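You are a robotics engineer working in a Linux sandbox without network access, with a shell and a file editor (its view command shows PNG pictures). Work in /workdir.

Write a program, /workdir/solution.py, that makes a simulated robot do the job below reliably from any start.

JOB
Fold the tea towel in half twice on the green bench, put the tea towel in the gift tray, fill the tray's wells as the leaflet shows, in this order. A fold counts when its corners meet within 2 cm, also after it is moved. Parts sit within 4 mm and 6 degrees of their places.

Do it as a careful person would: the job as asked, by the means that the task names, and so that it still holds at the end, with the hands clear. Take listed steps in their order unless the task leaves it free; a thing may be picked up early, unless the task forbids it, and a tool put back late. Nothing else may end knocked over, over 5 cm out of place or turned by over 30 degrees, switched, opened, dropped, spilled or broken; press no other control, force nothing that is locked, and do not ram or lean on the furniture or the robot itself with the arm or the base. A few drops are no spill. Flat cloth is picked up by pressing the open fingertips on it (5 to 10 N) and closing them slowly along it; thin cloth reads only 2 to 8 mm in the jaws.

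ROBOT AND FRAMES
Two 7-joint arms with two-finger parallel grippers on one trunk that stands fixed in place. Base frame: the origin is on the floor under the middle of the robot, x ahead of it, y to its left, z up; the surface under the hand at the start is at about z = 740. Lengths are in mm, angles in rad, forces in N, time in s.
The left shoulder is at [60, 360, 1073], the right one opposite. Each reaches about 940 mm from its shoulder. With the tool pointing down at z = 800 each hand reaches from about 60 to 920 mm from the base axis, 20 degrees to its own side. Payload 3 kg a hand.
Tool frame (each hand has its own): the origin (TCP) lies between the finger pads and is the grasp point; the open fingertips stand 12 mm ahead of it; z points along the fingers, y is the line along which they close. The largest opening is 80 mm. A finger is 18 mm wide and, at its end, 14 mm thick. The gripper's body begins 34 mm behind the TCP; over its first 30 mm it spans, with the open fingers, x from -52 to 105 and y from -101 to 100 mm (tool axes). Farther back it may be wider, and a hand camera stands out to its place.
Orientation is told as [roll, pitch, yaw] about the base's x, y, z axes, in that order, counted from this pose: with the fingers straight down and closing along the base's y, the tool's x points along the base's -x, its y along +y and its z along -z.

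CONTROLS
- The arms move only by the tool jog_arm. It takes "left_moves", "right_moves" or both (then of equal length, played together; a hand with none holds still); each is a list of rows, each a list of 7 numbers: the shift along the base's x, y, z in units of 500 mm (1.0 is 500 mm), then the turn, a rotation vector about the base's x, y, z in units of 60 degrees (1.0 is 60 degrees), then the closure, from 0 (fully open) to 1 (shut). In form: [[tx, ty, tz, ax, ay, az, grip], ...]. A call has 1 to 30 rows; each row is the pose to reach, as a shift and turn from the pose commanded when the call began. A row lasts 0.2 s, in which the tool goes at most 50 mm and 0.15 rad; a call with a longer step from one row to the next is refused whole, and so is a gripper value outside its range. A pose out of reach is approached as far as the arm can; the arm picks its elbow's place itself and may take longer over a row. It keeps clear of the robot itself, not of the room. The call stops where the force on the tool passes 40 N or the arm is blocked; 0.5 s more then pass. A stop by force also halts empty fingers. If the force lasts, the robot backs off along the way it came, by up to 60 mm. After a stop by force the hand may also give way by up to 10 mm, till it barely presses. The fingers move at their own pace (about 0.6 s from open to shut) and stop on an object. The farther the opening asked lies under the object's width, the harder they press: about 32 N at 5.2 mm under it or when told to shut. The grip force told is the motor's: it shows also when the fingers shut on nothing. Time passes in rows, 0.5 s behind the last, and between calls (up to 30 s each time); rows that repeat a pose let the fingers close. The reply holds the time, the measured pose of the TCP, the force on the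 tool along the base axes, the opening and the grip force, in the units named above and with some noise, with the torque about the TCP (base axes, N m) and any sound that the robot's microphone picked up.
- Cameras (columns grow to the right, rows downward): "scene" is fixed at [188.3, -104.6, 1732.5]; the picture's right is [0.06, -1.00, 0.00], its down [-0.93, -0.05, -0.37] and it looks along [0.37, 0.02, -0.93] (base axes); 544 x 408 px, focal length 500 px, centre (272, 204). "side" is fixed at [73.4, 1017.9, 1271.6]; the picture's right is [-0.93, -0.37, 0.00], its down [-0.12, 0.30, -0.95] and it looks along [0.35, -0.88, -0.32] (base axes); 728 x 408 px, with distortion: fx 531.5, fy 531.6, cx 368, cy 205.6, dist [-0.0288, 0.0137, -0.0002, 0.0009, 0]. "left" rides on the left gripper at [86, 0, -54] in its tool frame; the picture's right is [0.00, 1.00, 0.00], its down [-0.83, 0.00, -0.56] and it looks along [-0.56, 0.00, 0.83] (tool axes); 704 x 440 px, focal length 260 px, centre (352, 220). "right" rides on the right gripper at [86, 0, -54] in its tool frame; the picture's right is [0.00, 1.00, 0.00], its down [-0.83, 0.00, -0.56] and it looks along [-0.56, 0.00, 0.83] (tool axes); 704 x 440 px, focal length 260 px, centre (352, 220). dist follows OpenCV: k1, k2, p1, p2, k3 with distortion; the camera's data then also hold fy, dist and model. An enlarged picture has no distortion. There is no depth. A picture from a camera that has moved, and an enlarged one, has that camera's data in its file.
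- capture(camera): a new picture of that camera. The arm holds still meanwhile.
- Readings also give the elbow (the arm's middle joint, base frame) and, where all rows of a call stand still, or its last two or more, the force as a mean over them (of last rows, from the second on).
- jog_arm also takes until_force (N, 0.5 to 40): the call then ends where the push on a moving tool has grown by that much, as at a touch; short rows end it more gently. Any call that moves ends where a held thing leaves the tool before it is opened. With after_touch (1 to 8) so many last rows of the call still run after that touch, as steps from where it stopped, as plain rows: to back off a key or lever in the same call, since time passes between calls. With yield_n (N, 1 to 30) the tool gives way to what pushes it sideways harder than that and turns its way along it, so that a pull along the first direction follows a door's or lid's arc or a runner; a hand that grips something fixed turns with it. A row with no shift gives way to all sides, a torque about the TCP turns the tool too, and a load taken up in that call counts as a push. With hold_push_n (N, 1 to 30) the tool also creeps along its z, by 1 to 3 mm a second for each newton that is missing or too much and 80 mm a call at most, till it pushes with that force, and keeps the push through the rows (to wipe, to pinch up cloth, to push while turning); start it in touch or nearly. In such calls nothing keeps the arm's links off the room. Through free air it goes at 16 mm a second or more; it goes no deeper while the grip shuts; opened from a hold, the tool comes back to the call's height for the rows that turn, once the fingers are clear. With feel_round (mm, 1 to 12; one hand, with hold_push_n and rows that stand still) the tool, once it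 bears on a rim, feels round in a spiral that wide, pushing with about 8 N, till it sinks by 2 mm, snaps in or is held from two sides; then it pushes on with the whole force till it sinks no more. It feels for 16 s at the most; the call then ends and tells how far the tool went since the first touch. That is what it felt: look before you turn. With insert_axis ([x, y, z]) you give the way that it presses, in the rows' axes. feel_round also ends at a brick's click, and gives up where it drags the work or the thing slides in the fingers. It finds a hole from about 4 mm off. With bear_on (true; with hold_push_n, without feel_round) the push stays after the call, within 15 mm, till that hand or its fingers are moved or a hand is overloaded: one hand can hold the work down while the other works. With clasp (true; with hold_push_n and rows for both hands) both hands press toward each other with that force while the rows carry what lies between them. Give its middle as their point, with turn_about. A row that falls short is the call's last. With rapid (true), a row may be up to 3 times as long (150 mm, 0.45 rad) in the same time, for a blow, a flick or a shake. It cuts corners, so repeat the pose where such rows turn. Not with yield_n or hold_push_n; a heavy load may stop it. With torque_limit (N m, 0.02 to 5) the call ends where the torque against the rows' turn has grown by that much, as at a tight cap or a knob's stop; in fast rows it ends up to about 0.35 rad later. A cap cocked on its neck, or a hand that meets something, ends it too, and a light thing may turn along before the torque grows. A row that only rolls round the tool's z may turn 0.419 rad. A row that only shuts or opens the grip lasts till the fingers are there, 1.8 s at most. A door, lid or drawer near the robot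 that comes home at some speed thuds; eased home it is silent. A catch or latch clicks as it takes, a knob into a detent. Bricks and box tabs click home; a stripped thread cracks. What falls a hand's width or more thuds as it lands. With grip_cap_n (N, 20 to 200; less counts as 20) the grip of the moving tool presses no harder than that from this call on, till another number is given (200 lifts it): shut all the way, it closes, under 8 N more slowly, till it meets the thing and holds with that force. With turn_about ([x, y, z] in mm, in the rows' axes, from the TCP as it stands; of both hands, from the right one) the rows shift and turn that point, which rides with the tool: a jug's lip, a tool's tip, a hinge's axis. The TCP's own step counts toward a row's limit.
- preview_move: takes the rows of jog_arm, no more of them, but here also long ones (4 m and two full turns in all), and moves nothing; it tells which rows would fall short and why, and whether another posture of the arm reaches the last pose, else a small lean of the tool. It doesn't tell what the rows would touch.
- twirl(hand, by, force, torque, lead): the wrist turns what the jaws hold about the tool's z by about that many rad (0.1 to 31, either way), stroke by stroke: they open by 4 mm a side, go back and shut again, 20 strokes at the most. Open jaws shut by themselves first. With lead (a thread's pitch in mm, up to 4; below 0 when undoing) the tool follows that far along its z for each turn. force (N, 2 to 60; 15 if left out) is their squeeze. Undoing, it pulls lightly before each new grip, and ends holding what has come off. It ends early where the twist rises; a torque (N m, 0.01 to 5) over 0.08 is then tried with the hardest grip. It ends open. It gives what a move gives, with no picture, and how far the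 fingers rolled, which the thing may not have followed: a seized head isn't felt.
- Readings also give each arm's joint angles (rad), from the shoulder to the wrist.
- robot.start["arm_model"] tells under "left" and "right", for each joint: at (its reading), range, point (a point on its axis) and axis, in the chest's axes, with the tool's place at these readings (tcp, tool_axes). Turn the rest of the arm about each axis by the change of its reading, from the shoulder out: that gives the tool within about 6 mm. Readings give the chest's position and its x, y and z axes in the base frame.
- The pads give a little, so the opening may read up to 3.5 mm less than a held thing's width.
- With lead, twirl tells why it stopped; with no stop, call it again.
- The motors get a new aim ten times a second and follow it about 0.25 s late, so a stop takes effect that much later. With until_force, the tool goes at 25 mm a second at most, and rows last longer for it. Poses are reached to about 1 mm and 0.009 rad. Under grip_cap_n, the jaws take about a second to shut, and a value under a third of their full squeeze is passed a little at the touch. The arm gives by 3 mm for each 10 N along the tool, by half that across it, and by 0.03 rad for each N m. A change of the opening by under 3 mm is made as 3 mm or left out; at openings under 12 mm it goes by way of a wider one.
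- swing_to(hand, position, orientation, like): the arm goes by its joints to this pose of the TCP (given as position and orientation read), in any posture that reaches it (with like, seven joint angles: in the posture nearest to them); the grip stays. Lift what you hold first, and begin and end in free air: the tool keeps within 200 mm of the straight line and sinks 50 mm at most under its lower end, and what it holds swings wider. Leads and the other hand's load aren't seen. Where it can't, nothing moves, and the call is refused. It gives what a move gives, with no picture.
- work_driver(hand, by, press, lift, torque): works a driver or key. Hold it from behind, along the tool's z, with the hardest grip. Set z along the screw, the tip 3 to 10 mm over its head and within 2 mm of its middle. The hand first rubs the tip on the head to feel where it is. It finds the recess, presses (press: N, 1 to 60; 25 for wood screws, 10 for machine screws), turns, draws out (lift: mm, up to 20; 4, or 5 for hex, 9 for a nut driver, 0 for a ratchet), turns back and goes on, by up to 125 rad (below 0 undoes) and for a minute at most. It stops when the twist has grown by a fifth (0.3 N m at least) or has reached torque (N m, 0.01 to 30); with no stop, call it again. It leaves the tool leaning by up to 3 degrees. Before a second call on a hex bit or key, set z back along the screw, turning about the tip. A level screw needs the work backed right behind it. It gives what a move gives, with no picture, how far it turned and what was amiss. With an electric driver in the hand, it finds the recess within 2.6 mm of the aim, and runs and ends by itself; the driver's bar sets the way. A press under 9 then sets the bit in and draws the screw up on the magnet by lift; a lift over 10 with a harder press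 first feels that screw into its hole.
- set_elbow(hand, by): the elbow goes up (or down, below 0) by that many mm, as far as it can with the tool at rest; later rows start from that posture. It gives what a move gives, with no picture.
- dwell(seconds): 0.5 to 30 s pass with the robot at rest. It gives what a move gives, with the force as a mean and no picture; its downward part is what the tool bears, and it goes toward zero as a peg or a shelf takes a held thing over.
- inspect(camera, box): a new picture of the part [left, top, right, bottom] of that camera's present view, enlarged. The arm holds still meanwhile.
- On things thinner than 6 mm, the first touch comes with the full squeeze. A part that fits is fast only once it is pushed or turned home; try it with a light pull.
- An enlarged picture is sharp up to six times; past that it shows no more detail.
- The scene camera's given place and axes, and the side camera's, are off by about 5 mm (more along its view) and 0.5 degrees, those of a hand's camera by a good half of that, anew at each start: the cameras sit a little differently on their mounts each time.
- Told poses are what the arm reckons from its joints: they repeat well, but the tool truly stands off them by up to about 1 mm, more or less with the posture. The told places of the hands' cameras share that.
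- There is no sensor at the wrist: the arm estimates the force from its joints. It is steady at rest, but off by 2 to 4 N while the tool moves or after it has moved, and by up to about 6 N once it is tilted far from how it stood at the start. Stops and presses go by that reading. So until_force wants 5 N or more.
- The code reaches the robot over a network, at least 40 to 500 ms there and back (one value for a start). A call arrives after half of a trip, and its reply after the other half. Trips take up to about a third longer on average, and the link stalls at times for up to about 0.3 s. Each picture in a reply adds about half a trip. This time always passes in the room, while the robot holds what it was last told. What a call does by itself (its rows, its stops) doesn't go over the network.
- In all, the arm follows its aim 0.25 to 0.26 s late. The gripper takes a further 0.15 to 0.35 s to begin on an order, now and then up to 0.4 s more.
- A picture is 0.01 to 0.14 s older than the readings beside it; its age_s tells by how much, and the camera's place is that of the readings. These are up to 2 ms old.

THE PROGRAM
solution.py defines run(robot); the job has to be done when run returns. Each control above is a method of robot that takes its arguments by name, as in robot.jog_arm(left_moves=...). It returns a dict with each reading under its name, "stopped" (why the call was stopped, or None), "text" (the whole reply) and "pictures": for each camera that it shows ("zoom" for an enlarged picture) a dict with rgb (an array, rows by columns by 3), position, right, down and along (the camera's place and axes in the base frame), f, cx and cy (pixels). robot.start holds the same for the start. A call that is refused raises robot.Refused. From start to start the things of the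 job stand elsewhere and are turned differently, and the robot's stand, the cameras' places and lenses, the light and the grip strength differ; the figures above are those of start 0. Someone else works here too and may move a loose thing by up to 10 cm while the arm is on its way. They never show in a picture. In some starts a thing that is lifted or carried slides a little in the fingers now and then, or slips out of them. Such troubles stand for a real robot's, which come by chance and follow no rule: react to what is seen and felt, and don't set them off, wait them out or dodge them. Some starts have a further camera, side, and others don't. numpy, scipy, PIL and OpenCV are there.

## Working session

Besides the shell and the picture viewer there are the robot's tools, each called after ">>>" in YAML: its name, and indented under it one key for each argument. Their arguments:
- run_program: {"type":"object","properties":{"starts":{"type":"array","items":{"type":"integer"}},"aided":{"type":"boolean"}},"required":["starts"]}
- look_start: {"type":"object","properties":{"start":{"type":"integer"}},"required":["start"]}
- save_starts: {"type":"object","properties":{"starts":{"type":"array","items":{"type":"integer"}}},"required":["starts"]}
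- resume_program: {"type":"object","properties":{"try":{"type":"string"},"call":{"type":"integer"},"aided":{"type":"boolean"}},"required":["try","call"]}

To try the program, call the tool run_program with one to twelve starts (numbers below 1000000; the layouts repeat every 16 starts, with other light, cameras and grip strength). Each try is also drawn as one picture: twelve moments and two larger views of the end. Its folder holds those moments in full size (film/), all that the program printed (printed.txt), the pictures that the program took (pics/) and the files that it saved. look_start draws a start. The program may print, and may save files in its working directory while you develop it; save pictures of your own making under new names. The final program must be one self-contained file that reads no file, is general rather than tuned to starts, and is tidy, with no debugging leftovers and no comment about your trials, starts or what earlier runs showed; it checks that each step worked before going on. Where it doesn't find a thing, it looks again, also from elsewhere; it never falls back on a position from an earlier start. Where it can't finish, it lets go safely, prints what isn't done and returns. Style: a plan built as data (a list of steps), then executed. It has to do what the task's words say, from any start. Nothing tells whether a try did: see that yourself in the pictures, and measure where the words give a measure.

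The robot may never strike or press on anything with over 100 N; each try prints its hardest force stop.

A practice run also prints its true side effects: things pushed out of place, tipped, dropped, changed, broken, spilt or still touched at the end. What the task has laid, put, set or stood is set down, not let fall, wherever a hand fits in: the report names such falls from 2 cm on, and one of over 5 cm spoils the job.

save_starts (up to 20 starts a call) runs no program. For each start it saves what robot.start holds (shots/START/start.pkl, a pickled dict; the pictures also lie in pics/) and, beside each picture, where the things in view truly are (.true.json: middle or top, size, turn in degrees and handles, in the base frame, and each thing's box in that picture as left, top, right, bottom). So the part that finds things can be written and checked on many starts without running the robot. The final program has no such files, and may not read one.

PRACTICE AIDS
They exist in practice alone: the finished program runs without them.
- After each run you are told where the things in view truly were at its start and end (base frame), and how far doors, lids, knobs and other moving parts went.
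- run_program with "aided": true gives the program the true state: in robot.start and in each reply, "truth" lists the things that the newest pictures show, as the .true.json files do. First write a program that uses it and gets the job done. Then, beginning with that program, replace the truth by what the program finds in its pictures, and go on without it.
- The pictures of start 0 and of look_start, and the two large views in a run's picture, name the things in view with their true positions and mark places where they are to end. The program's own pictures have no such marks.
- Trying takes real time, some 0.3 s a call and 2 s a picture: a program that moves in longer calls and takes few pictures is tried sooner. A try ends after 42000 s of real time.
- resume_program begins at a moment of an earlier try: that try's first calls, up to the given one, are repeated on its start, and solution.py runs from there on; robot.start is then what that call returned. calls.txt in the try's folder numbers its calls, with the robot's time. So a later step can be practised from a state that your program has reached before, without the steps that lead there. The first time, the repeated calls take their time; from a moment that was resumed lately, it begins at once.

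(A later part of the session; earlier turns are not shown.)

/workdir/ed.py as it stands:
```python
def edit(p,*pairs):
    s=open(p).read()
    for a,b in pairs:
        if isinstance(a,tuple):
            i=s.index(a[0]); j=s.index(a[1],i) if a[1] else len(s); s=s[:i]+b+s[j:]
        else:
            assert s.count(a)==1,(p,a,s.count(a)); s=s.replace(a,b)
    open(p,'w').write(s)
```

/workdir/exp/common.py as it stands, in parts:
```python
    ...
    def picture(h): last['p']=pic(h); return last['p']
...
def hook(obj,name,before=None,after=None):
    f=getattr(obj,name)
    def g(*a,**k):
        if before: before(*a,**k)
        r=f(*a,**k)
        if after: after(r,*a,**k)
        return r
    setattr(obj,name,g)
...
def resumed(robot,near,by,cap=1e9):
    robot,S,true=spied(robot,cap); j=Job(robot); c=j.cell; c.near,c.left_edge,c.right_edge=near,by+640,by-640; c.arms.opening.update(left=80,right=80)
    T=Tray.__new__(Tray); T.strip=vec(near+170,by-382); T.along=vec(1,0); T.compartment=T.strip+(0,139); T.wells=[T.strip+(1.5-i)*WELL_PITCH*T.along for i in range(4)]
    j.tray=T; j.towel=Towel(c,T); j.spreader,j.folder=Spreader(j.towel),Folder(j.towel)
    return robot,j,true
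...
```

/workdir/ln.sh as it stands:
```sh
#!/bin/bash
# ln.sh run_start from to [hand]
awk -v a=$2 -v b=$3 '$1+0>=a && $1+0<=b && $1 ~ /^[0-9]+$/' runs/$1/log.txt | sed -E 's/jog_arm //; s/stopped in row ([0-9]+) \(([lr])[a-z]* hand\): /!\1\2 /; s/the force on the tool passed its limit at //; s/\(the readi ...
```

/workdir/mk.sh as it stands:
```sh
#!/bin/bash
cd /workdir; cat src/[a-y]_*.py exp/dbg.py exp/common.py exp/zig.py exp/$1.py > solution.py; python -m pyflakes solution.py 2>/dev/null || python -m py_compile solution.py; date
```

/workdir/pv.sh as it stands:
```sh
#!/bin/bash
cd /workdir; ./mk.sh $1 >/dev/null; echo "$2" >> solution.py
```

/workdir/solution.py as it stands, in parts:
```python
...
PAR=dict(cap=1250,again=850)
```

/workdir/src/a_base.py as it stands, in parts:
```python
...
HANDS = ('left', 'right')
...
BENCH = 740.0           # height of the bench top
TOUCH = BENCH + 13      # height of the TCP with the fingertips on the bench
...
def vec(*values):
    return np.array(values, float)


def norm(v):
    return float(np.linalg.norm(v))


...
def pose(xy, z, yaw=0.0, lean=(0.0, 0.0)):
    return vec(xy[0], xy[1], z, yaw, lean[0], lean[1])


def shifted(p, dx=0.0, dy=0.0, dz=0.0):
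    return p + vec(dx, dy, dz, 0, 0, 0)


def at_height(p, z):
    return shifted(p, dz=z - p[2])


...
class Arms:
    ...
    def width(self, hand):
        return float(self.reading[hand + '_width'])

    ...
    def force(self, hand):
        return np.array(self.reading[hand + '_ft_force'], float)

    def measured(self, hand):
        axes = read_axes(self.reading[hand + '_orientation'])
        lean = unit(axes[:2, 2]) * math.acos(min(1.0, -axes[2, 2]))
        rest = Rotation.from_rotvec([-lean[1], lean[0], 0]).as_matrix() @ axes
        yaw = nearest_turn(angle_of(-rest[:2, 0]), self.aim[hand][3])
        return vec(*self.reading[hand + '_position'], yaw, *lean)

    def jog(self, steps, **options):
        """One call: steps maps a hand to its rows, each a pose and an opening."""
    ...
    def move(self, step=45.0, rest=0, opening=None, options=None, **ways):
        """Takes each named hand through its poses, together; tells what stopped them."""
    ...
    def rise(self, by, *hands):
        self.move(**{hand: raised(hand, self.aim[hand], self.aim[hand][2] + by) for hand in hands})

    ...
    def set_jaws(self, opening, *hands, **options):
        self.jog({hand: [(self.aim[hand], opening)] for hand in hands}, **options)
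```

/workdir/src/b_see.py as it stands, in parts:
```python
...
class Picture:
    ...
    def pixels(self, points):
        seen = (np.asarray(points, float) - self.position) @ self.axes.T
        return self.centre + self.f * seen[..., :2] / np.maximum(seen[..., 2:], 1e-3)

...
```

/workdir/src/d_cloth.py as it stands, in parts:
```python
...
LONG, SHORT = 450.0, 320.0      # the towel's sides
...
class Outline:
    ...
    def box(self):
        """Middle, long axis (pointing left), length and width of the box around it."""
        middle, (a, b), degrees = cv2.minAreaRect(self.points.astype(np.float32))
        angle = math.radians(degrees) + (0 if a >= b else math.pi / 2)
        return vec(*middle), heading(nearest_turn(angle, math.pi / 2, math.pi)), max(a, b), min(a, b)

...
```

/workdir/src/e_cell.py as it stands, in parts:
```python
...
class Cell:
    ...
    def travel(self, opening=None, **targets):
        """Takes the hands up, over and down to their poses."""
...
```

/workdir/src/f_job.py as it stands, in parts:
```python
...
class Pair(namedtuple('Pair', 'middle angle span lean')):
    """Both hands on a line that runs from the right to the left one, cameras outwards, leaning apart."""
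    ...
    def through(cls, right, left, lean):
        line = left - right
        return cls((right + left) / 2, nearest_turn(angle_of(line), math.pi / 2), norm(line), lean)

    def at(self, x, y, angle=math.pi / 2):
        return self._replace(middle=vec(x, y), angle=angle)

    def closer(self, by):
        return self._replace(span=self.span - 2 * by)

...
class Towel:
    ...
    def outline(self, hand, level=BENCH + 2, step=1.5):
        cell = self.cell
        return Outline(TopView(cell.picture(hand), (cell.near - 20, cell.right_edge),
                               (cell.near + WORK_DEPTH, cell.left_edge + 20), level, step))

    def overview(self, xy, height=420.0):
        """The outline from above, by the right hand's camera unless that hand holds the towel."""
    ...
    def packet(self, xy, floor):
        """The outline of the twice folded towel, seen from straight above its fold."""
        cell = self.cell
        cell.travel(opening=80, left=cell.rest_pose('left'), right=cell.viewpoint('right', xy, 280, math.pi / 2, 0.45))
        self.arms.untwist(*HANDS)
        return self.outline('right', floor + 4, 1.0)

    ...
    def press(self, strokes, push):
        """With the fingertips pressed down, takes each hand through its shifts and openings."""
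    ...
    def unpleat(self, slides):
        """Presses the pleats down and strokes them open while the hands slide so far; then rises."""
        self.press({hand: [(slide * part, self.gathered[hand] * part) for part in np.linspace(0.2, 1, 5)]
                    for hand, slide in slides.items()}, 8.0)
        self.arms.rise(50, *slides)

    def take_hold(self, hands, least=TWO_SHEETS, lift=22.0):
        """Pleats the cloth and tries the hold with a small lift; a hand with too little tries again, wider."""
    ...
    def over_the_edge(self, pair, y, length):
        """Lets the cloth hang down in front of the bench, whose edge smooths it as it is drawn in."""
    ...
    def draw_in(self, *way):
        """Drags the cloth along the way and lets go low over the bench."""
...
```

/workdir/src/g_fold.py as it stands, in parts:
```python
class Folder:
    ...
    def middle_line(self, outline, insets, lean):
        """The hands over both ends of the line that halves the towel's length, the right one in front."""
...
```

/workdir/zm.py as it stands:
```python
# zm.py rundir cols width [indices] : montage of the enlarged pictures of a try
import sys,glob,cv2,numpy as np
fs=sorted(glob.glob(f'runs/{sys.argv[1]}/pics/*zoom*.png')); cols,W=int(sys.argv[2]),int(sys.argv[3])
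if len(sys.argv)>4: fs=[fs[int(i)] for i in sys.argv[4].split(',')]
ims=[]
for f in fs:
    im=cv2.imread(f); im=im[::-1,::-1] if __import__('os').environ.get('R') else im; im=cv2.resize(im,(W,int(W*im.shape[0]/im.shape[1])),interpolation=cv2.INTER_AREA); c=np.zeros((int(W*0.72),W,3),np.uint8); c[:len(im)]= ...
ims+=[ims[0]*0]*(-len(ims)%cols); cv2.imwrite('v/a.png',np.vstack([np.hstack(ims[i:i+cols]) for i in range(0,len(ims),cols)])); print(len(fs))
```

View /workdir/v/a.png

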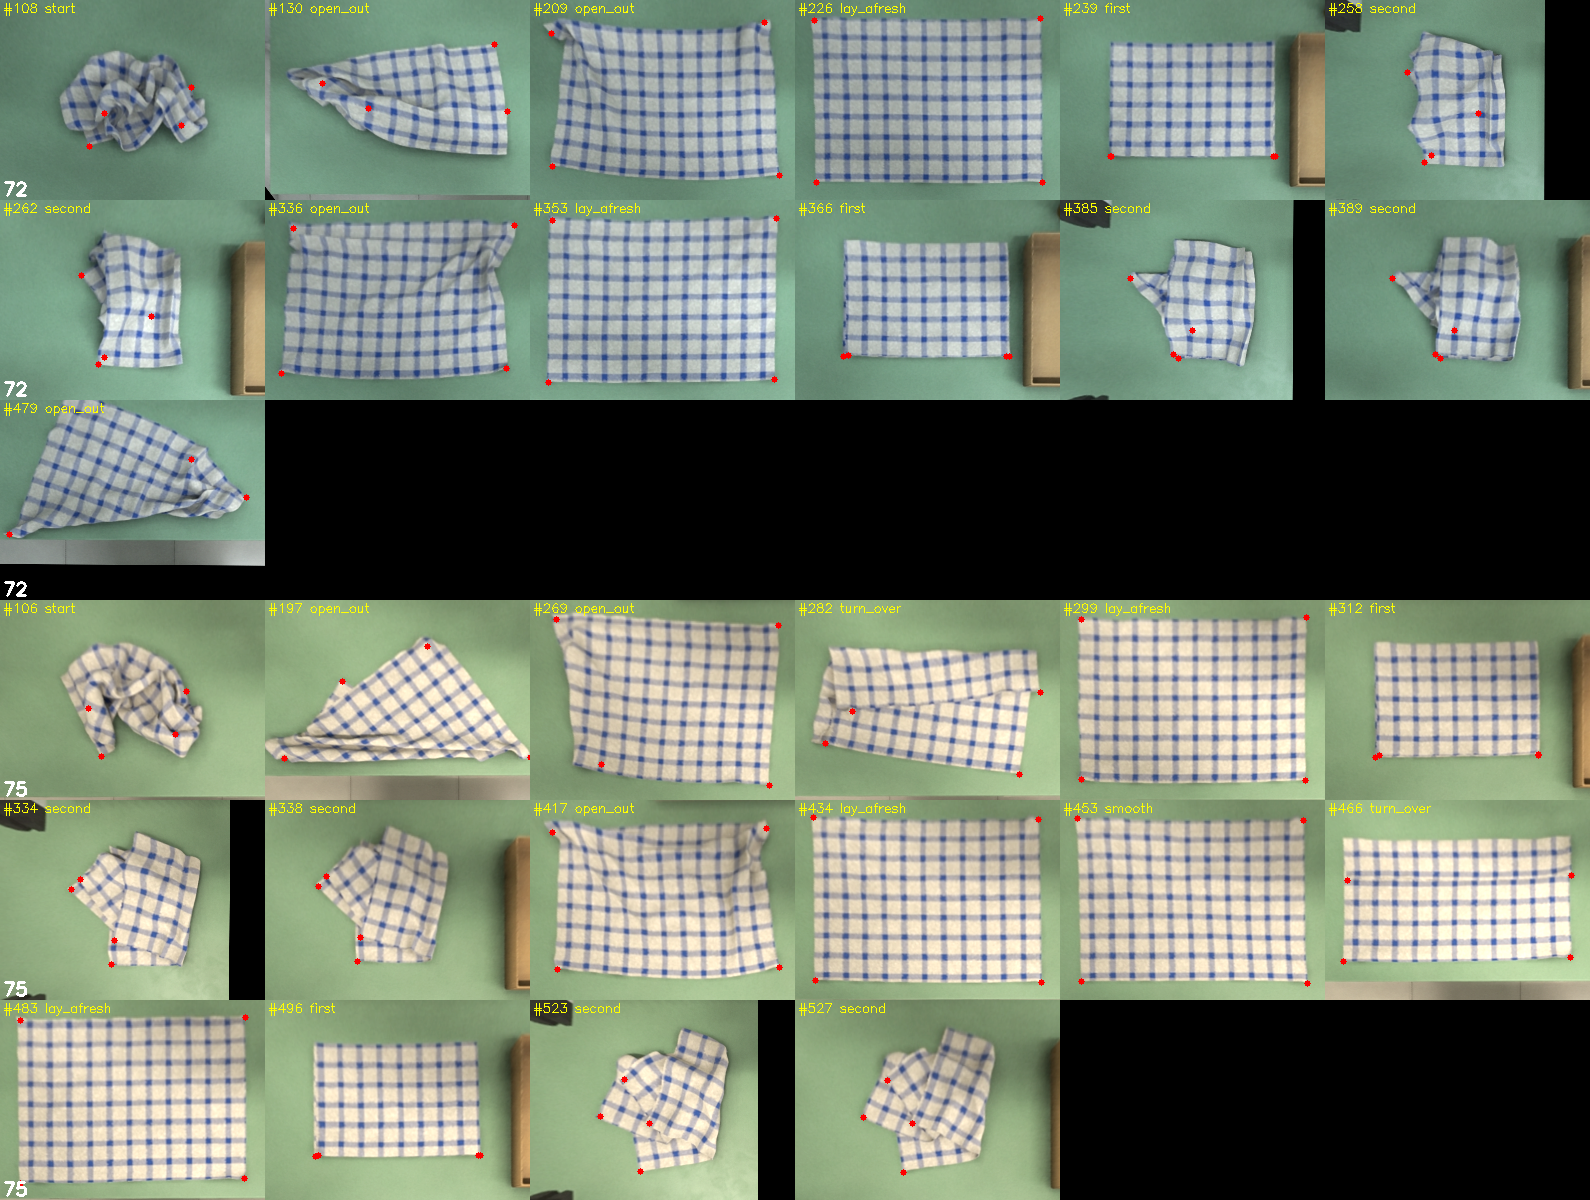

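```bash
cd /workdir; for f in $(ls -tr exp/[a-y]*.py | tail -42); do echo "$f: $(grep -m2 -E 'Q=dict|\"\"\"|^#' $f | tr '\n' ' ' | cut -c1-150)"; done; grep -l -i -E 'overhang|scoop|straddl' exp/*.py
```

```text
exp/g3.py: 
exp/g4.py: 
exp/g5.py: 
exp/g6.py: 
exp/g7.py: 
exp/g8.py: 
exp/h1.py: 
exp/g9.py: 
exp/h2.py: 
exp/h3.py: 
exp/h4.py: 
exp/h5.py: 
exp/t5.py: 
exp/u1.py: 
exp/u2.py: 
exp/dbg.py:     """development only: logs every call""" 
exp/u4.py: 
exp/u3.py: 
exp/v1.py: 
exp/v2.py: 
exp/v3.py: 
exp/x2.py: 
exp/x1.py: 
exp/x3.py: 
exp/x4.py: 
exp/x5.py: 
exp/x6.py: 
exp/x7.py: 
exp/y1.py: 
exp/y2.py: 
exp/y3.py: 
exp/y5.py: 
exp/y6.py: 
exp/y9.py:     Q=dict(near=380,by=0,order=[1,2,3,0],inset=14,off=-3,lean=0.25,push=9,first=0); Q.update(PAR); globals().update({k.upper()+'_':v for k,v in Q.item
exp/y7.py:     Q=dict(near=380,by=0,order=[1,2,3,0],inset=24,off=0,lean=0.25,rows=5,push=9,first=0,op=80,again=0,end=1); Q.update(PAR); globals().update({k.upper
exp/y8.py:     Q=dict(near=380,by=0,order=[1,2,3,0],inset=15,back=20,off=0,lean=0.25,first=45,op=80,op1=80,tilt=0,pull=0,end=1); Q.update(PAR); globals().update(
exp/t1.py:     Q=dict(near=380,by=0,order=[1,2,3,0],top=60,tin=45,rin=20); Q.update(PAR); globals().update({'P_'+k.upper():v for k,v in Q.items()}) 
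exp/y4.py:     Q=dict(near=380,by=0,order=[1,2,3,0],inset=42,lean=0.25,first=35,op=40,top=60,tin=25,tup=85,thigh=10,tshift=8,tfar=65,tmore=-8,pull=0,tip=0,fold=1
exp/s9.py: 
exp/common.py:     """development only: logs the steps against the truth"""     """corners in the frame of the hands: ahead of their line, and outwards of the nearer
exp/w1.py: 
exp/m1.py: grep: warning: stray \ before "
grep: warning: stray \ before "
grep: warning: stray \ before "
grep: warning: stray \ before "
grep: warning: stray \ before "
grep: warning: stray \ before "
grep: warning: stray \ before "
grep: warning: stray \ before "
grep: warning: stray \ before "
grep: warning: stray \ before "
grep: warning: stray \ before "
grep: warning: stray \ before "
grep: warning: stray \ before "
grep: warning: stray \ before "
grep: warning: stray \ before "
grep: warning: stray \ before "
grep: warning: stray \ before "
grep: warning: stray \ before "
grep: warning: stray \ before "
grep: warning: stray \ before "
grep: warning: stray \ before "
grep: warning: stray \ before "
grep: warning: stray \ before "
grep: warning: stray \ before "
grep: warning: stray \ before "
grep: warning: stray \ before "
grep: warning: stray \ before "
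grep: warning: stray \ before "
grep: warning: stray \ before "
grep: warning: stray \ before "
grep: warning: stray \ before "
grep: warning: stray \ before "
grep: warning: stray \ before "
grep: warning: stray \ before "
grep: warning: stray \ before "
grep: warning: stray \ before "
grep: warning: stray \ before "
grep: warning: stray \ before "
grep: warning: stray \ before "
grep: warning: stray \ before "
grep: warning: stray \ before "
grep: warning: stray \ before "
grep: warning: stray \ before "
grep: warning: stray \ before "
grep: warning: stray \ before "
grep: warning: stray \ before "
grep: warning: stray \ before "
grep: warning: stray \ before "
grep: warning: stray \ before "
grep: warning: stray \ before "
grep: warning: stray \ before "
grep: warning: stray \ before "
grep: warning: stray \ before "
grep: warning: stray \ before "
grep: warning: stray \ before "
grep: warning: stray \ before "
grep: warning: stray \ before "
grep: warning: stray \ before "
grep: warning: stray \ before "
grep: warning: stray \ before "
grep: warning: stray \ before "
grep: warning: stray \ before "
grep: warning: stray \ before "
grep: warning: stray \ before "
grep: warning: stray \ before "
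grep: warning: stray \ before "
grep: warning: stray \ before "
grep: warning: stray \ before "
grep: warning: stray \ before "
grep: warning: stray \ before "
grep: warning: stray \ before "
grep: warning: stray \ before "
grep: warning: stray \ before "
grep: warning: stray \ before "
grep: warning: stray \ before "
grep: warning: stray \ before "
grep: warning: stray \ before "
grep: warning: stray \ before "
grep: warning: stray \ before "
grep: warning: stray \ before "
grep: warning: stray \ before "
grep: warning: stray \ before "
grep: warning: stray \ before "
grep: warning: stray \ before "
grep: warning: stray \ before "
grep: warning: stray \ before "
grep: warning: stray \ before "
grep: warning: stray \ before "
grep: warning: stray \ before "
grep: warning: stray \ before "
grep: warning: stray \ before "
grep: warning: stray \ before "
grep: warning: stray \ before "
grep: warning: stray \ before "
grep: warning: stray \ before "
grep: warning: stray \ before "
grep: warning: stray \ before "
grep: warning: stray \ before "
grep: warning: stray \ before "
grep: warning: stray \ before "
grep: warning: stray \ before "
grep: warning: stray \ before "
grep: warning: stray \ before "
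grep: warning: stray \ before "
grep: warning: stray \ before "
grep: warning: stray \ before "
grep: warning: stray \ before "
grep: warning: stray \ before "
grep: warning: stray \ before "
grep: warning: stray \ before "
grep: warning: stray \ before "
grep: warning: stray \ before "
grep: warning: stray \ before "
grep: warning: stray \ before "
grep: warning: stray \ before "
grep: warning: stray \ before "
grep: warning: stray \ before "
grep: warning: stray \ before "
grep: warning: stray \ before "
grep: warning: stray \ before "
grep: warning: stray \ before "
grep: warning: stray \ before "
grep: warning: stray \ before "
grep: warning: stray \ before "
grep: warning: stray \ before "
grep: warning: stray \ before "
```

```bash
cd /workdir; python -c "
import cv2,numpy as np,glob
a=cv2.imread('runs/120_start84/pics/000_scene.png'); f=sorted(glob.glob('runs/120_start84/film/*'));print(f[-3:]); b=cv2.imread(f[-1]); b=cv2.resize(b,(int(b.shape[1]*408/b.shape[0]),408))
cv2.imwrite('v/a.png',np.hstack([a,b]))"
```

```text
['runs/120_start84/film/09_922s.png', 'runs/120_start84/film/10_1136s.png', 'runs/120_start84/film/11_1326s.png']
```

View /workdir/v/a.png

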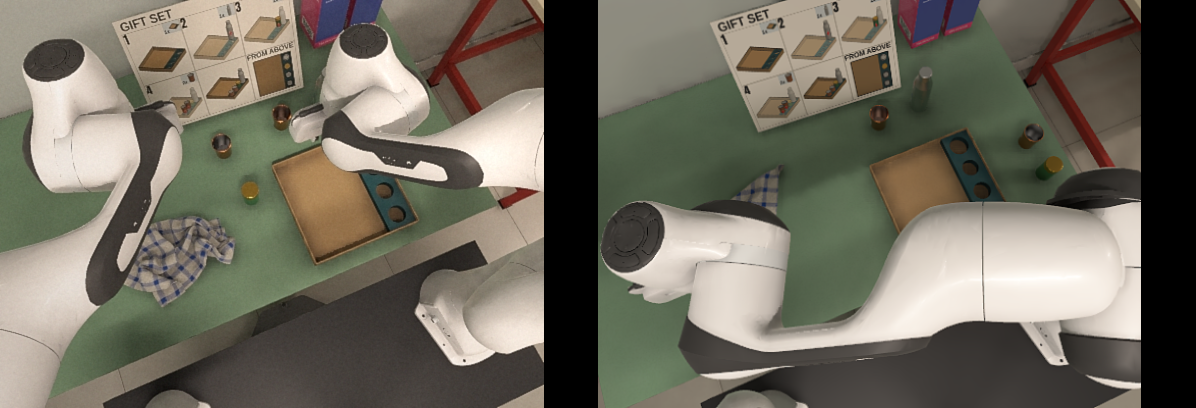

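```bash
cd /workdir; for r in $(seq -w 082 119); do for d in runs/${r}_start*; do echo "$r $(grep -m1 '^PAR=' $d/solution.py | cut -c10-70) :: $(grep '^##' $d/log.txt | sed -E 's/^## #[0-9]+ [0-9]+s +//' | grep -E -i '^w |pleat|width|GAP|clasp' | sed -E 's/.*(GAPS? [0-9]+).*/\1/' | tr '\n' ';' | cut -c1-130)"; done; done
```

```text
082  :: 
083  :: 
084  :: pleats [80.2, 80.2];pleats [80.2, 80.2];pleats [80.2, 80.2];pleats [80.2, 80.2];pleats [80.2, 80.2];pleats [80.2, 80.2];pleats [80
085  :: pleated [6.8, 2.7] a 72,75,-80,-92  s 27,4,-51,-26  z 1,1,1,1;pleats [6.8, 2.7];
086  :: pleated [4.9, 4.2] a -129,118,126,-134  s -24,-22,-25,-21  z 2,18,1,1;pleats [4.9, 4.2];GAP 37;GAP 28;
087  :: pleated a 138,153,-161,-145  s -18,-16,-15,-22  z 16,1,1,2;pleats [2.7, 2.7];GAP 191;
088  :: pleated a 137,151,-159,-146  s -17,-17,-15,-18  z 16,1,1,2;pleats [2.7, 2.7];GAPS 10;
089  :: pleated a 122,138,-140,-128  s -16,-15,-15,-21  z 16,1,1,3;pleats [3.0, 4.2];GAP 26;
090  :: 
091  :: 
092  :: 
093  :: 
094  :: 
095 first=60) :: pleats [3.8, 12.5];GAP 52;
096 first=8) :: pleats [3.8, 4.2];GAP 24;
097 first=25,op=64) :: pleats [3.4, 4.6];GAP 40;
098  :: 
099  :: 
100  :: 
101 first=42,op=64,off=-3) :: pleats [10.3, 4.9];GAP 27;
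102 first=42,op=80,off=-3) :: pleats [4.2, 4.6];GAP 22;
103 first=25,op=64,off=-3,inset=60) :: pleats [10.3, 4.9];GAP 28;
104  :: 
105 again=40,off=-3,inset=16) :: pleats [3.4, 4.2];GAP 24;
106 again=36,off=-3,inset=24,op=68) :: pleats [3.0, 4.6];GAP 43;
107  :: pleats [12.0, 2.9];pleats [3.6, 2.9];pleats [2.9, 2.9];pleats [2.4, 2.4];GAPS 1;pleats [3.1, 4.8];GAP 16;GAP 16;GAP 15;
107  :: pleats [2.2, 3.3];pleats [3.1, 3.5];pleats [2.0, 11.0];pleats [2.4, 2.4];GAPS 4;pleats [3.7, 4.0];GAP 34;GAP 34;GAP 33;
107  :: pleats [4.1, 3.1];pleats [3.2, 2.6];pleats [2.9, 2.6];pleats [2.9, 2.7];pleats [2.6, 2.7];pleats [2.9, 3.1];pleats [2.6, 2.6];GAPS
107  :: pleats [6.6, 11.5];pleats [3.1, 3.1];pleats [3.8, 3.1];pleats [3.5, 3.8];pleats [4.2, 3.1];pleats [3.1, 3.5];pleats [4.5, 3.5];ple
107  :: pleats [6.1, 2.7];pleats [3.1, 2.4];pleats [3.1, 3.1];pleats [4.8, 3.1];pleats [2.7, 4.4];pleats [3.1, 2.4];pleats [2.7, 2.7];plea
107  :: pleats [2.0, 3.0];pleats [3.2, 3.0];pleats [2.5, 2.2];GAPS 2;pleats [3.5, 4.0];GAP 32;GAP 32;GAP 27;
107  :: pleats [5.4, 2.7];pleats [3.0, 2.4];pleats [3.0, 2.4];pleats [4.3, 3.2];pleats [3.0, 3.0];pleats [2.7, 3.5];pleats [4.1, 2.4];plea
107  :: pleats [3.8, 2.5];pleats [3.2, 2.7];pleats [2.7, 3.6];pleats [2.5, 2.5];GAPS 5;pleats [3.4, 4.1];GAP 57;pleats [3.6, 3.4];
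107  :: pleats [4.6, 3.0];pleats [10.0, 2.4];pleats [3.0, 2.4];pleats [2.7, 4.6];pleats [2.4, 4.3];pleats [2.4, 4.3];pleats [2.4, 4.1];ple
107  :: pleats [4.1, 2.2];pleats [2.0, 4.2];pleats [2.5, 2.9];pleats [2.8, 2.8];pleats [2.8, 3.1];pleats [2.9, 2.9];pleats [2.8, 2.8];plea
107  :: pleats [7.8, 3.9];pleats [4.5, 3.0];pleats [4.2, 4.8];pleats [3.6, 3.0];pleats [3.3, 4.2];pleats [2.4, 3.9];pleats [3.0, 3.6];plea
107  :: pleats [2.6, 4.0];pleats [2.8, 4.4];pleats [3.2, 4.4];pleats [12.0, 2.6];pleats [2.8, 2.4];pleats [2.4, 2.0];pleats [2.6, 2.8];ple
108 ) :: pleats [3.8, 3.8];GAP 25;
109 first=45,op=42,inset=22) :: pleats [3.8, 2.7];GAP 21;
110 first=30,op=42,inset=45) :: pleats [3.8, 3.8];GAP 7;
111 first=35,op=46,inset=55) :: w [3.8];w [3.8];pleats [3.8, 3.8];GAP 59;w [4.6, 8.0];GAP 57;
112 first=40,op=40,inset=48) :: w [3.8];w [3.8];pleats [3.8, 3.8];GAP 12;w [10.3, 8.7];GAP 52;
113 ) :: w [3.8];clasp 3.4;GAPS 2;pleats [3.8, 3.4];GAP 14;w [3.4];clasp 3.4;GAP 13;GAP 45;
114 ) :: 
115 fold=0) :: w [8.0];clasp 1.9;GAP 31;GAP 87;
116 fold=0) :: w [8.0];clasp 4.2;GAP 17;GAP 17;
117 fold=0) :: w [8.4];clasp 4.2;GAP 16;GAP 13;GAP 16;
118 fold=1,tmore=-14,tshift=5,thigh=7,tip=0.3) :: w [5.3];w [4.2];pleats [5.3, 4.2];GAP 36;GAP 8;GAP 8;w [4.2];clasp 6.8;GAP 10;GAP 11;GAP 12;
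119 turn=1) :: pleats [2.7, 2.7];
```

```bash
cd /workdir; cat > exp/z1.py <<'E'
def run(robot):
    robot,j,true=resumed(robot,380,0); T=j.towel; c=j.cell; A=c.arms
    o=T.outline('right'); m=o.box()[0]; print(o.box(),true(gap))
    try:
        for dx,dy,push,lean,op in PAR['t']:
            p=pose(m+(dx,dy),TOUCH+6+7*lean,0,(lean,0)); c.travel(opening=op,right=p); T.gathered['right']=op
            T.press({'right':[(vec(0,0),op*k) for k in np.linspace(0.8,0,5)]},push); w=A.width('right'); z=A.measured('right')[2]; F=A.force('right')[2]
            A.move(step=8,rest=2,right=at_height(A.aim['right'],TOUCH+15)); print(dx,dy,push,lean,op,'w',w,A.width('right'),'z',z,F,true(gap))
            robot.inspect(camera='right',box=[232,225,472,385])
            T.unpleat({'right':vec(0,0)}); print('  ',true(gap))
    except Exception: print('CRASH',traceback.format_exc()[-340:])
E
./pv.sh z1 "PAR=dict(t=[(-90,0,20,0,40),(-90,0,30,0,40),(-90,0,28,0.5,40),(-90,0,3,0,40)])"
```

```text
(no output)
```

>>> resume_program:
  try: "081_start56"
  call: 250
  aided: true

```text
start 56: the program ran to its end; ended at 674 s after 33 calls; force stops 0; side effects: none; picture: runs/121_start56/film.png
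truly, at the start (base frame, mm): tea towel middle [589.0, 253.0, 759.0], its own corners [[551.0, 177.0, 741.0], [627.0, 156.0, 741.0], [574.0, 331.0, 741.0], [508.0, 360.0, 741.0]], 26% lying open; green bench top [745.0, 0.0, 740.0], turned 90.0 degrees; gift tray top [550.0, -243.0, 744.0], turned 90.0 degrees; copper cup middle [661.0, -60.0, 770.0], turned 137.0 degrees; copper cup middle [758.0, -225.0, 770.0], turned -139.0 degrees; tea tin middle [805.0, -10.0, 775.0], turned 116.0 degrees; pocket flask middle [778.0, -418.0, 820.0], turned 134.0 degrees; gift tray middle [550.0, -280.0, 757.0], turned -90.0 degrees; gift leaflet middle [988.0, -21.0, 873.0], turned -88.0 degrees
truly, at the end (base frame, mm): tea towel middle [575.0, 58.0, 743.0], its own corners [[457.0, 198.0, 742.0], [470.0, -65.0, 758.0], [466.0, -98.0, 742.0], [466.0, 216.0, 741.0]], 49% lying open; green bench top [745.0, 0.0, 740.0], turned 90.0 degrees; gift tray top [550.0, -243.0, 744.0], turned 90.0 degrees; copper cup middle [560.0, -566.0, 770.0], turned 139.0 degrees; copper cup middle [758.0, -225.0, 770.0], turned -139.0 degrees; tea tin middle [650.0, -567.0, 775.0], turned 118.0 degrees; pocket flask middle [440.0, -567.0, 820.0], turned 133.0 degrees; gift tray middle [550.0, -280.0, 757.0], turned -90.0 degrees
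```

```bash
cd /workdir; grep '^##' runs/121_start56/log.txt
```

```text
## #1 599s (([590.2,  54.5]), ([0., 1.]), 330.0, 232.5) GAPS 2 17 [2,6,16] [0,-1,2]
## #5 614s -90 0 20 0 40 w 2.7 2.7 z 754.8 19.9 GAPS 17 20 [0,13,15] [-8,-15,1]
## #9 622s    GAPS 17 19 [0,12,15] [-8,-15,1]
## #13 630s -90 0 30 0 40 w 14.1 2.3 z 755.7 3.0 GAPS 21 21 [1,15,15] [-10,-19,1]
## #17 638s    GAPS 20 21 [-1,14,15] [-9,-18,1]
## #21 649s -90 0 28 0.5 40 w 4.2 2.3 z 757.5 32.9 GAPS 11 26 [5,19,17] [-7,-9,1]
## #25 657s    GAPS 16 25 [5,20,14] [-10,-13,1]
## #29 666s -90 0 3 0 40 w 2.3 2.3 z 756.2 2.7 GAPS 24 37 [6,33,16] [-11,-21,1]
## #33 674s    GAPS 20 37 [4,33,16] [-9,-18,1]
```

```bash
cd /workdir; sed -n '236,251p' runs/081_start56/calls.txt | cut -c1-120; W=150 ./ln.sh 081_start56 0 15 | sed -E 's/ F\[[^]]*\]//g; s/ J[-0-9.,]*//g'; W=150 ./ln.sh 120_start76 219 232 | sed -E 's/ F\[[^]]*\]//g; s/ J[-0-9.,]*//g'
```

```text
236 563.6 s capture
237 563.8 s capture
238 569.4 s jog_arm
239 572.3 s jog_arm
240 573.3 s jog_arm
241 577.3 s jog_arm
242 579.1 s jog_arm
243 585.3 s jog_arm
244 587.2 s jog_arm
245 590.0 s jog_arm
246 591.2 s jog_arm
247 593.6 s jog_arm
248 595.2 s jog_arm
249 599.2 s jog_arm
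250 599.3 s capture
251 599.6 s inspect
0 start resumed>spied t=564  | l [379 660 1080] w79.8 | r [455 169 1105] w80.2
1 capture outline
2 fold_once>come_down>travel t=569  | l [679 374 954] w39.9 | r [504 154 953] w39.9
3 fold_once>come_down>follow t=572  | l [732 264 761] w39.9 | r [451 264 761] w39.9
4 fold_once>take_hold>pleat t=573  | l [733 264 754] w39.9 | r [451 264 755] w39.9
5 take_hold>pleat>press t=577  | l [733 264 753] w2.3 | r [451 265 754] w2.7
6 fold_once>take_hold t=579  | l [732 264 773] w2.3 | r [451 264 773] w2.7
7 fold_once>over_the_edge>follow t=585  | l [346 200 993] w2.3 | r [347 -83 992] w2.3
8 fold_once>over_the_edge>follow t=587  | l [429 199 792] w2.3 | r [430 -83 790] w2.3
9 fold_once>draw_in>follow t=590  | l [689 199 768] w2.3 | r [689 -84 768] w2.3
10 fold_once>draw_in>set_jaws t=591  | l [689 199 768] w40.3 | r [690 -84 768] w40.3
11 fold_once>draw_in>follow t=594  | l [724 199 842] w40.3 | r [725 -84 840] w40.3
12 fold_once>draw_in>part t=595  | l [688 224 1001] w80.2 | r [689 -108 1001] w80.2
13 fold_once>overview>travel t=599  | l [379 661 1078] w80.2 | r [456 57 1103] w80.2
14 capture fold_once>overview>outline
15 inspect say>side
219 capture find>overview>outline
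220 fold_once>come_down>travel t=493  | l [571 436 953] w39.7 | r [399 216 952] w39.7
221 fold_once>come_down>follow t=495  | l [624 327 761] w39.7 | r [346 324 760] w39.7
222 pleat>press>touch_down t=498  | l [624 327 754] w39.7 | r [347 326 754] w39.7
223 take_hold>pleat>press t=503  | l [624 327 754] w2.3 | r [347 327 754] w2.3
224 fold_once>fold_once>take_hold t=504  | l [623 327 774] w2.3 | r [346 325 771] w2.3
225 fold_once>over_the_edge>follow t=510  | l [250 199 994] w2.3 | r [250 -81 991] w2.3
226 fold_once>over_the_edge>follow t=512  | l [332 200 792] w2.3 | r [334 -80 789] w2.3
227 fold_once>draw_in>follow t=515  | l [593 199 769] w2.3 | r [594 -81 766] w2.3
228 fold_once>draw_in>set_jaws t=516  | l [593 199 769] w40.3 | r [594 -81 766] w40.3
229 fold_once>draw_in>follow t=518  | l [628 200 842] w40.3 | r [629 -81 839] w40.3
230 fold_once>draw_in>part t=519  | l [593 226 1001] w80.0 | r [594 -107 999] w80.0
231 fold_once>overview>travel t=523  | l [379 660 1079] w80.0 | r [360 58 1102] w80.0
232 capture fold_once>overview>outline
```

```bash
cd /workdir; cat > exp/z2.py <<'E'
def lower_tip(x,y,z,w,th):
    return pose((x+w/2*math.cos(th)-12*math.sin(th),y),BENCH+z+w/2*math.sin(th)+12*math.cos(th),math.pi/2,(th,0))
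def scoop(A,keys,y,th,hand='right'):
    rows=[]
    for a,b in zip(keys,keys[1:]):
        a,b=vec(*a),vec(*b); n=max(2,math.ceil(norm(b[:2]-a[:2])/4),math.ceil(abs(b[2]-a[2])/8))
        for i in range(n): x,z,w=a+(b-a)*(i+1)/n; rows.append((lower_tip(x,y,z,w,th),w))
    return A.jog({hand:rows+rows[-1:]})
def sideview(robot,T,y,cache={}):
    if 'p' not in cache: cache['p']=T.cell.picture('left')
    u,v=cache['p'].pixels([T.cell.near-5,y,748]); robot.inspect(camera='left',box=[int(u-60),int(v-42),int(u+60),int(v+42)])
def run(robot):
    Q=dict(h=24); Q.update(PAR); globals().update({'P_'+k.upper():v for k,v in Q.items()})
    robot,j,true=resumed(robot,380,0); T=j.towel; c=j.cell; A=c.arms; A.opening.update(left=0,right=0); E=380
    try:
        pair=Pair.through(A.aim['right'][:2],A.aim['left'][:2],0)
        T.draw_in(pair.at(E+225-P_H,55)); o=T.overview(vec(E+100,55)); print(o.box(),robot.cor-(E,0,740))
        c.travel(left=pose((E-10,270),TOUCH+25,-math.pi/2,(0,-0.55)))
        for y,th,keys in PAR['t']:
            keys=[(E+x,z,w) for x,z,w in keys]
            c.travel(opening=keys[0][2],right=lower_tip(keys[0][0],y,keys[0][1],keys[0][2],th)); sideview(robot,T,y)
            for k in range(len(keys)-1):
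                s=scoop(A,keys[k:k+2],y,th); sideview(robot,T,y); print(s,A.width('right'),A.force('right'))
            A.move(step=8,rest=1,right=shifted(A.aim['right'],dz=25)); sideview(robot,T,y); print('lifted',A.width('right'),true(gap))
            A.move(step=8,rest=1,right=shifted(A.aim['right'],-10,dz=-25)); A.set_jaws(60,'right'); A.move(right=shifted(A.aim['right'],-15,dz=10)); A.rise(50,'right'); sideview(robot,T,y); print(robot.cor-(E,0,740))
    except Exception: print('CRASH',traceback.format_exc()[-340:])
E
./pv.sh z2 "PAR=dict(t=[(55,0.28,[(-38,-19,80),(-19,-16,80),(-11,-3,70),(-1,4,0)]),(55,0.7,[(-18,-32,70),(-5,-20,60),(-3,-6,40),(-1,1,0)])])"
```

```text
(no output)
```

>>> resume_program:
  try: "081_start56"
  call: 244
  aided: true

```text
start 56: the program ran to its end; ended at 643 s after 39 calls; force stops 0; side effects: none; picture: runs/122_start56/film.png
truly, at the start (base frame, mm): tea towel middle [589.0, 253.0, 759.0], its own corners [[551.0, 177.0, 741.0], [627.0, 156.0, 741.0], [574.0, 331.0, 741.0], [508.0, 360.0, 741.0]], 26% lying open; green bench top [745.0, 0.0, 740.0], turned 90.0 degrees; gift tray top [550.0, -243.0, 744.0], turned 90.0 degrees; copper cup middle [661.0, -60.0, 770.0], turned 137.0 degrees; copper cup middle [758.0, -225.0, 770.0], turned -139.0 degrees; tea tin middle [805.0, -10.0, 775.0], turned 116.0 degrees; pocket flask middle [778.0, -418.0, 820.0], turned 134.0 degrees; gift tray middle [550.0, -280.0, 757.0], turned -90.0 degrees; gift leaflet middle [988.0, -21.0, 873.0], turned -88.0 degrees
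truly, at the end (base frame, mm): tea towel middle [432.0, 50.0, 735.0], its own corners [[361.0, 209.0, 695.0], [341.0, -98.0, 696.0], [356.0, -106.0, 691.0], [375.0, 210.0, 696.0]], 42% lying open; green bench top [745.0, 0.0, 740.0], turned 90.0 degrees; gift tray top [550.0, -243.0, 744.0], turned 90.0 degrees; copper cup middle [560.0, -566.0, 770.0], turned 139.0 degrees; copper cup middle [758.0, -225.0, 770.0], turned -139.0 degrees; tea tin middle [650.0, -567.0, 775.0], turned 118.0 degrees; pocket flask middle [440.0, -567.0, 820.0], turned 133.0 degrees; gift tray middle [550.0, -280.0, 757.0], turned -90.0 degrees
```

```bash
cd /workdir; grep '^##' runs/122_start56/log.txt; python zm.py 122_start56 6 260
```

```text
## #7 601s (([480.,  59.]), ([0., 1.]), 344.99993896484375, 236.99996948242188) [[ -12.  216.    3.] [  -9. -102.   17.] [ -12. -109.    1.] [ -12.  217.    1.]]
## #13 614s None 80.2 [0.2 0.9 0.1]
## #15 616s None 69.2 [ 0.6  0.2 -0.1]
## #17 619s None 3.0 [2.  2.1 2.1]
## #19 621s lifted 3.0 GAPS 12 18 [1,9,15] [-4,1,11]
## #24 626s [[ -32.  211.   -5.] [ -39.  -95.   -5.] [ -31. -104.  -18.] [ -20.  211.  -16.]]
## #28 630s None 61.2 [-9.6 -1.1 -1.9]
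## #30 632s None 42.2 [-15.3  -0.9  -3.1]
## #32 635s None 9.9 [-11.4   0.8   1.9]
## #34 637s lifted 6.8 GAPS 13 22 [-20,6,7] [13,2,1]
## #39 642s [[ -19.  209.  -45.] [ -39.  -98.  -44.] [ -24. -106.  -49.] [  -5.  210.  -44.]]
12
```

View /workdir/v/a.png

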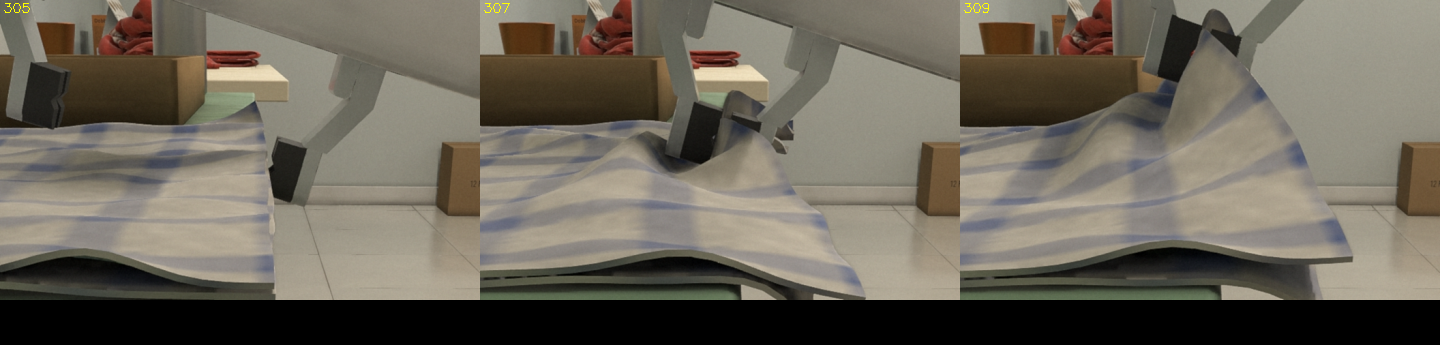

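```bash
cd /workdir; R=1 python zm.py 122_start56 3 480 2,3,4
```

```text
3
```

View /workdir/v/a.png

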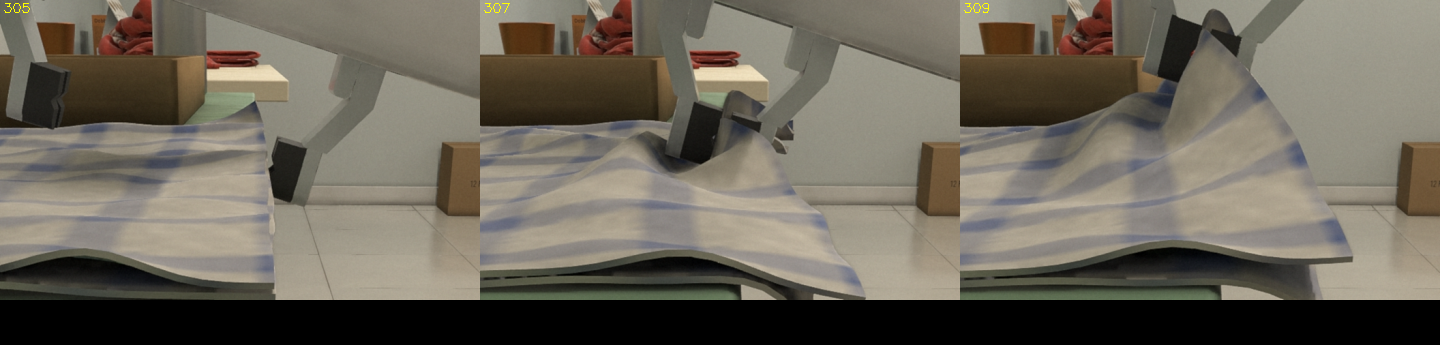

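```bash
cd /workdir; python - <<'E'
s=open('exp/z2.py').read()
head=s[:s.index('def run(')]
open('exp/z3.py','w').write(head+'''
class HemPair(Pair):
    def poses(self, high, ahead=0.0, tip=0.0):
        p=Pair.poses(self,high,ahead,tip); p['right']=Pair.poses(self._replace(lean=np.interp(high,[17,35],[0.3,P_AIR])),high+np.interp(high,[17,35],[0,P_UP]),ahead,tip)['right']+vec(0,0,0,math.pi/2,0,0)
        return p
def run(robot):
    Q=dict(h=34,th=0.32,deep=-21,op=80,inset=20,up=15,air=0.6,bend=1,look=1,first=6,slack=0); Q.update(PAR); globals().update({'P_'+k.upper():v for k,v in Q.items()}); print(PAR)
    robot,j,true=resumed(robot,380,0); T=j.towel; c=j.cell; A=c.arms; A.opening.update(left=0,right=0); E=380; F=j.folder; robot.order=[1,2,3,0]
    def st(tag,o=None): q=robot.cor[robot.order]; print(tag,'y',q[:,1]-q[3,1],'x',q[:,0]-q[3,0],'z',q[:,2]-740,true(gap)[:7],o and np.round(o.box()[2:]),[A.width(h) for h in HANDS])
    try:
        pair=Pair.through(A.aim['right'][:2],A.aim['left'][:2],0)
        T.draw_in(pair.at(E+225-P_H,55)); o=T.overview(vec(E+100,55)); print(robot.cor-(E,0,740))
        line=F.middle_line(o,(0,P_INSET),0.25); y=line.poses(0)['right'][1]; th=P_TH
        look=lambda: P_LOOK and sideview(robot,T,y)
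        if P_LOOK: c.travel(left=pose((E-10,270),TOUCH+25,-math.pi/2,(0,-0.55)))
        keys=[(E+x,z,w) for x,z,w in [(-38,P_DEEP,80),(-5,P_DEEP,80),(-5,2,60),(2,6,24),(6,P_FIRST,0)]]
        c.travel(opening=80,right=lower_tip(keys[0][0],y,keys[0][1],80,th))
        for k in range(len(keys)-1):
            s=scoop(A,keys[k:k+2],y,th); look(); s and print(s)
        print('hem',A.width('right'),robot.cor-(E,0,740))
        pair=HemPair.through(A.aim['right'][:2],line.poses(0)['left'][:2],0.25)
        A.opening['left']=P_OP; c.travel(left=pair.poses(8)['left']); T.take_hold(['left']); pair=pair.closer(P_SLACK/2)
        hook(Towel,'check_hold',before=lambda *a:st(' held'))
        T.over_the_edge(pair,F.place[1]+230,SHORT/2-20)
        if P_BEND:
            bend = ((110, 260), 1.5), ((180, 270), 1.1), ((218, 245), 0.6), ((225, 195), 0.15), ((207, 125), 0.0)
            T.draw_in(*(pair.at(*F.place + shift, angle) for shift, angle in bend)); o=T.packet(F.place+(195,180),BENCH)
        else:
            T.draw_in(pair.at(E+230,F.place[1]+230)); o=T.overview(F.place+(160,230))
        st('fold',o); u,v=c.picture('right').pixels([*o.middle,745]); robot.inspect(camera='right',box=[int(u-150),int(v-108),int(u+150),int(v+108)])
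    except Exception: print('CRASH',traceback.format_exc()[-340:])
''')
E
cat > rs.sh <<'E'
#!/bin/bash
# rs.sh : the marked lines of the newest try
cd /workdir; d=$(ls -d runs/*_start* | sort | tail -1); grep '^##' $d/log.txt | sed -E 's/^## #[0-9]+ [0-9]+s +//; s/\. +/ /g; s/ +/ /g; s/\.\]/]/g' | grep -v -E '^(gath|pleats)' | cut -c1-${W:-220}; R=${R:-} python zm.py ${d#runs/} ${1:-5} ${2:-310} >/dev/null 2>&1; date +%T
E
chmod +x rs.sh; ./pv.sh z3 "PAR=dict()"
```

```text
(no output)
```

>>> resume_program:
  try: "081_start56"
  call: 244
  aided: true

```text
start 56: the program ran to its end; ended at 670 s after 33 calls; force stops 1, the hardest at 48 N; side effects: none; picture: runs/123_start56/film.png
truly, at the start (base frame, mm): tea towel middle [589.0, 253.0, 759.0], its own corners [[551.0, 177.0, 741.0], [627.0, 156.0, 741.0], [574.0, 331.0, 741.0], [508.0, 360.0, 741.0]], 26% lying open; green bench top [745.0, 0.0, 740.0], turned 90.0 degrees; gift tray top [550.0, -243.0, 744.0], turned 90.0 degrees; copper cup middle [661.0, -60.0, 770.0], turned 137.0 degrees; copper cup middle [758.0, -225.0, 770.0], turned -139.0 degrees; tea tin middle [805.0, -10.0, 775.0], turned 116.0 degrees; pocket flask middle [778.0, -418.0, 820.0], turned 134.0 degrees; gift tray middle [550.0, -280.0, 757.0], turned -90.0 degrees; gift leaflet middle [988.0, -21.0, 873.0], turned -88.0 degrees
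truly, at the end (base frame, mm): tea towel middle [571.0, 25.0, 744.0], its own corners [[460.0, 101.0, 746.0], [455.0, 84.0, 741.0], [455.0, 90.0, 744.0], [469.0, 113.0, 741.0]], 27% lying open; green bench top [745.0, 0.0, 740.0], turned 90.0 degrees; gift tray top [550.0, -243.0, 744.0], turned 90.0 degrees; copper cup middle [560.0, -566.0, 770.0], turned 139.0 degrees; copper cup middle [758.0, -225.0, 770.0], turned -139.0 degrees; tea tin middle [650.0, -567.0, 775.0], turned 118.0 degrees; pocket flask middle [440.0, -567.0, 820.0], turned 133.0 degrees; gift tray middle [550.0, -280.0, 757.0], turned -90.0 degrees; gift leaflet middle [988.0, -21.0, 873.0], turned -88.0 degrees
{}
```

```bash
cd /workdir; R=1 ./rs.sh
```

```text
[[ -22 215 2] [ -19 -102 16] [ -21 -109 0] [ -21 216 -4]]
stopped in row 3 (right hand): the force on the tool passed its limit at 48 N (the readings are from after the stop); the commanded pose is now the measured one
hem 3.0 [[ -38 208 1] [ -33 -97 14] [ -35 -103 -3] [ -30 207 -15]]
held y [12 7 17 0] x [31 11 13 0] z [67 62 56 73] GAP 34 None [3.0, 3.0]
held y [-20 -14 11 0] x [-5 -4 9 0] z [1 4 1 6] GAP 34 None [3.0, 3.0]
fold y [-17 -11 12 0] x [-5 -5 9 0] z [1 4 1 6] GAP 32 [239 178] [80.2, 79.8]
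22:45:08
```

View /workdir/v/a.png

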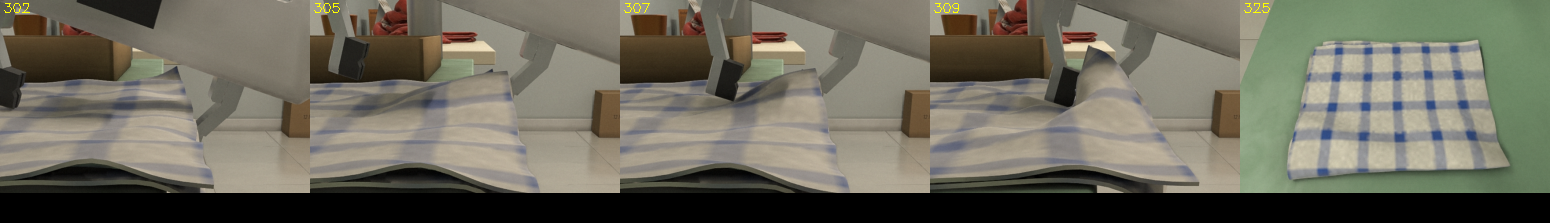

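```bash
cd /workdir; python - <<'E'
from ed import edit
edit('exp/z3.py',("first=6,slack=0)","first=6,slack=0,off=10,loff=0)"),("y=line.poses(0)['right'][1];","y=line.poses(0)['right'][1]+P_OFF;"),
("[(-38,P_DEEP,80),(-5,P_DEEP,80),(-5,2,60),(2,6,24),(6,P_FIRST,0)]","[(-38,P_DEEP,80),(-6,P_DEEP,80),(-6,6,80),(-2,9,24),(2,P_FIRST,0)]"),
("line.poses(0)['left'][:2],0.25)","line.poses(0)['left'][:2]+(0,P_LOFF),0.25)"))
E
./pv.sh z3 "PAR=dict(look=0,first=8)"
```

```text
(no output)
```

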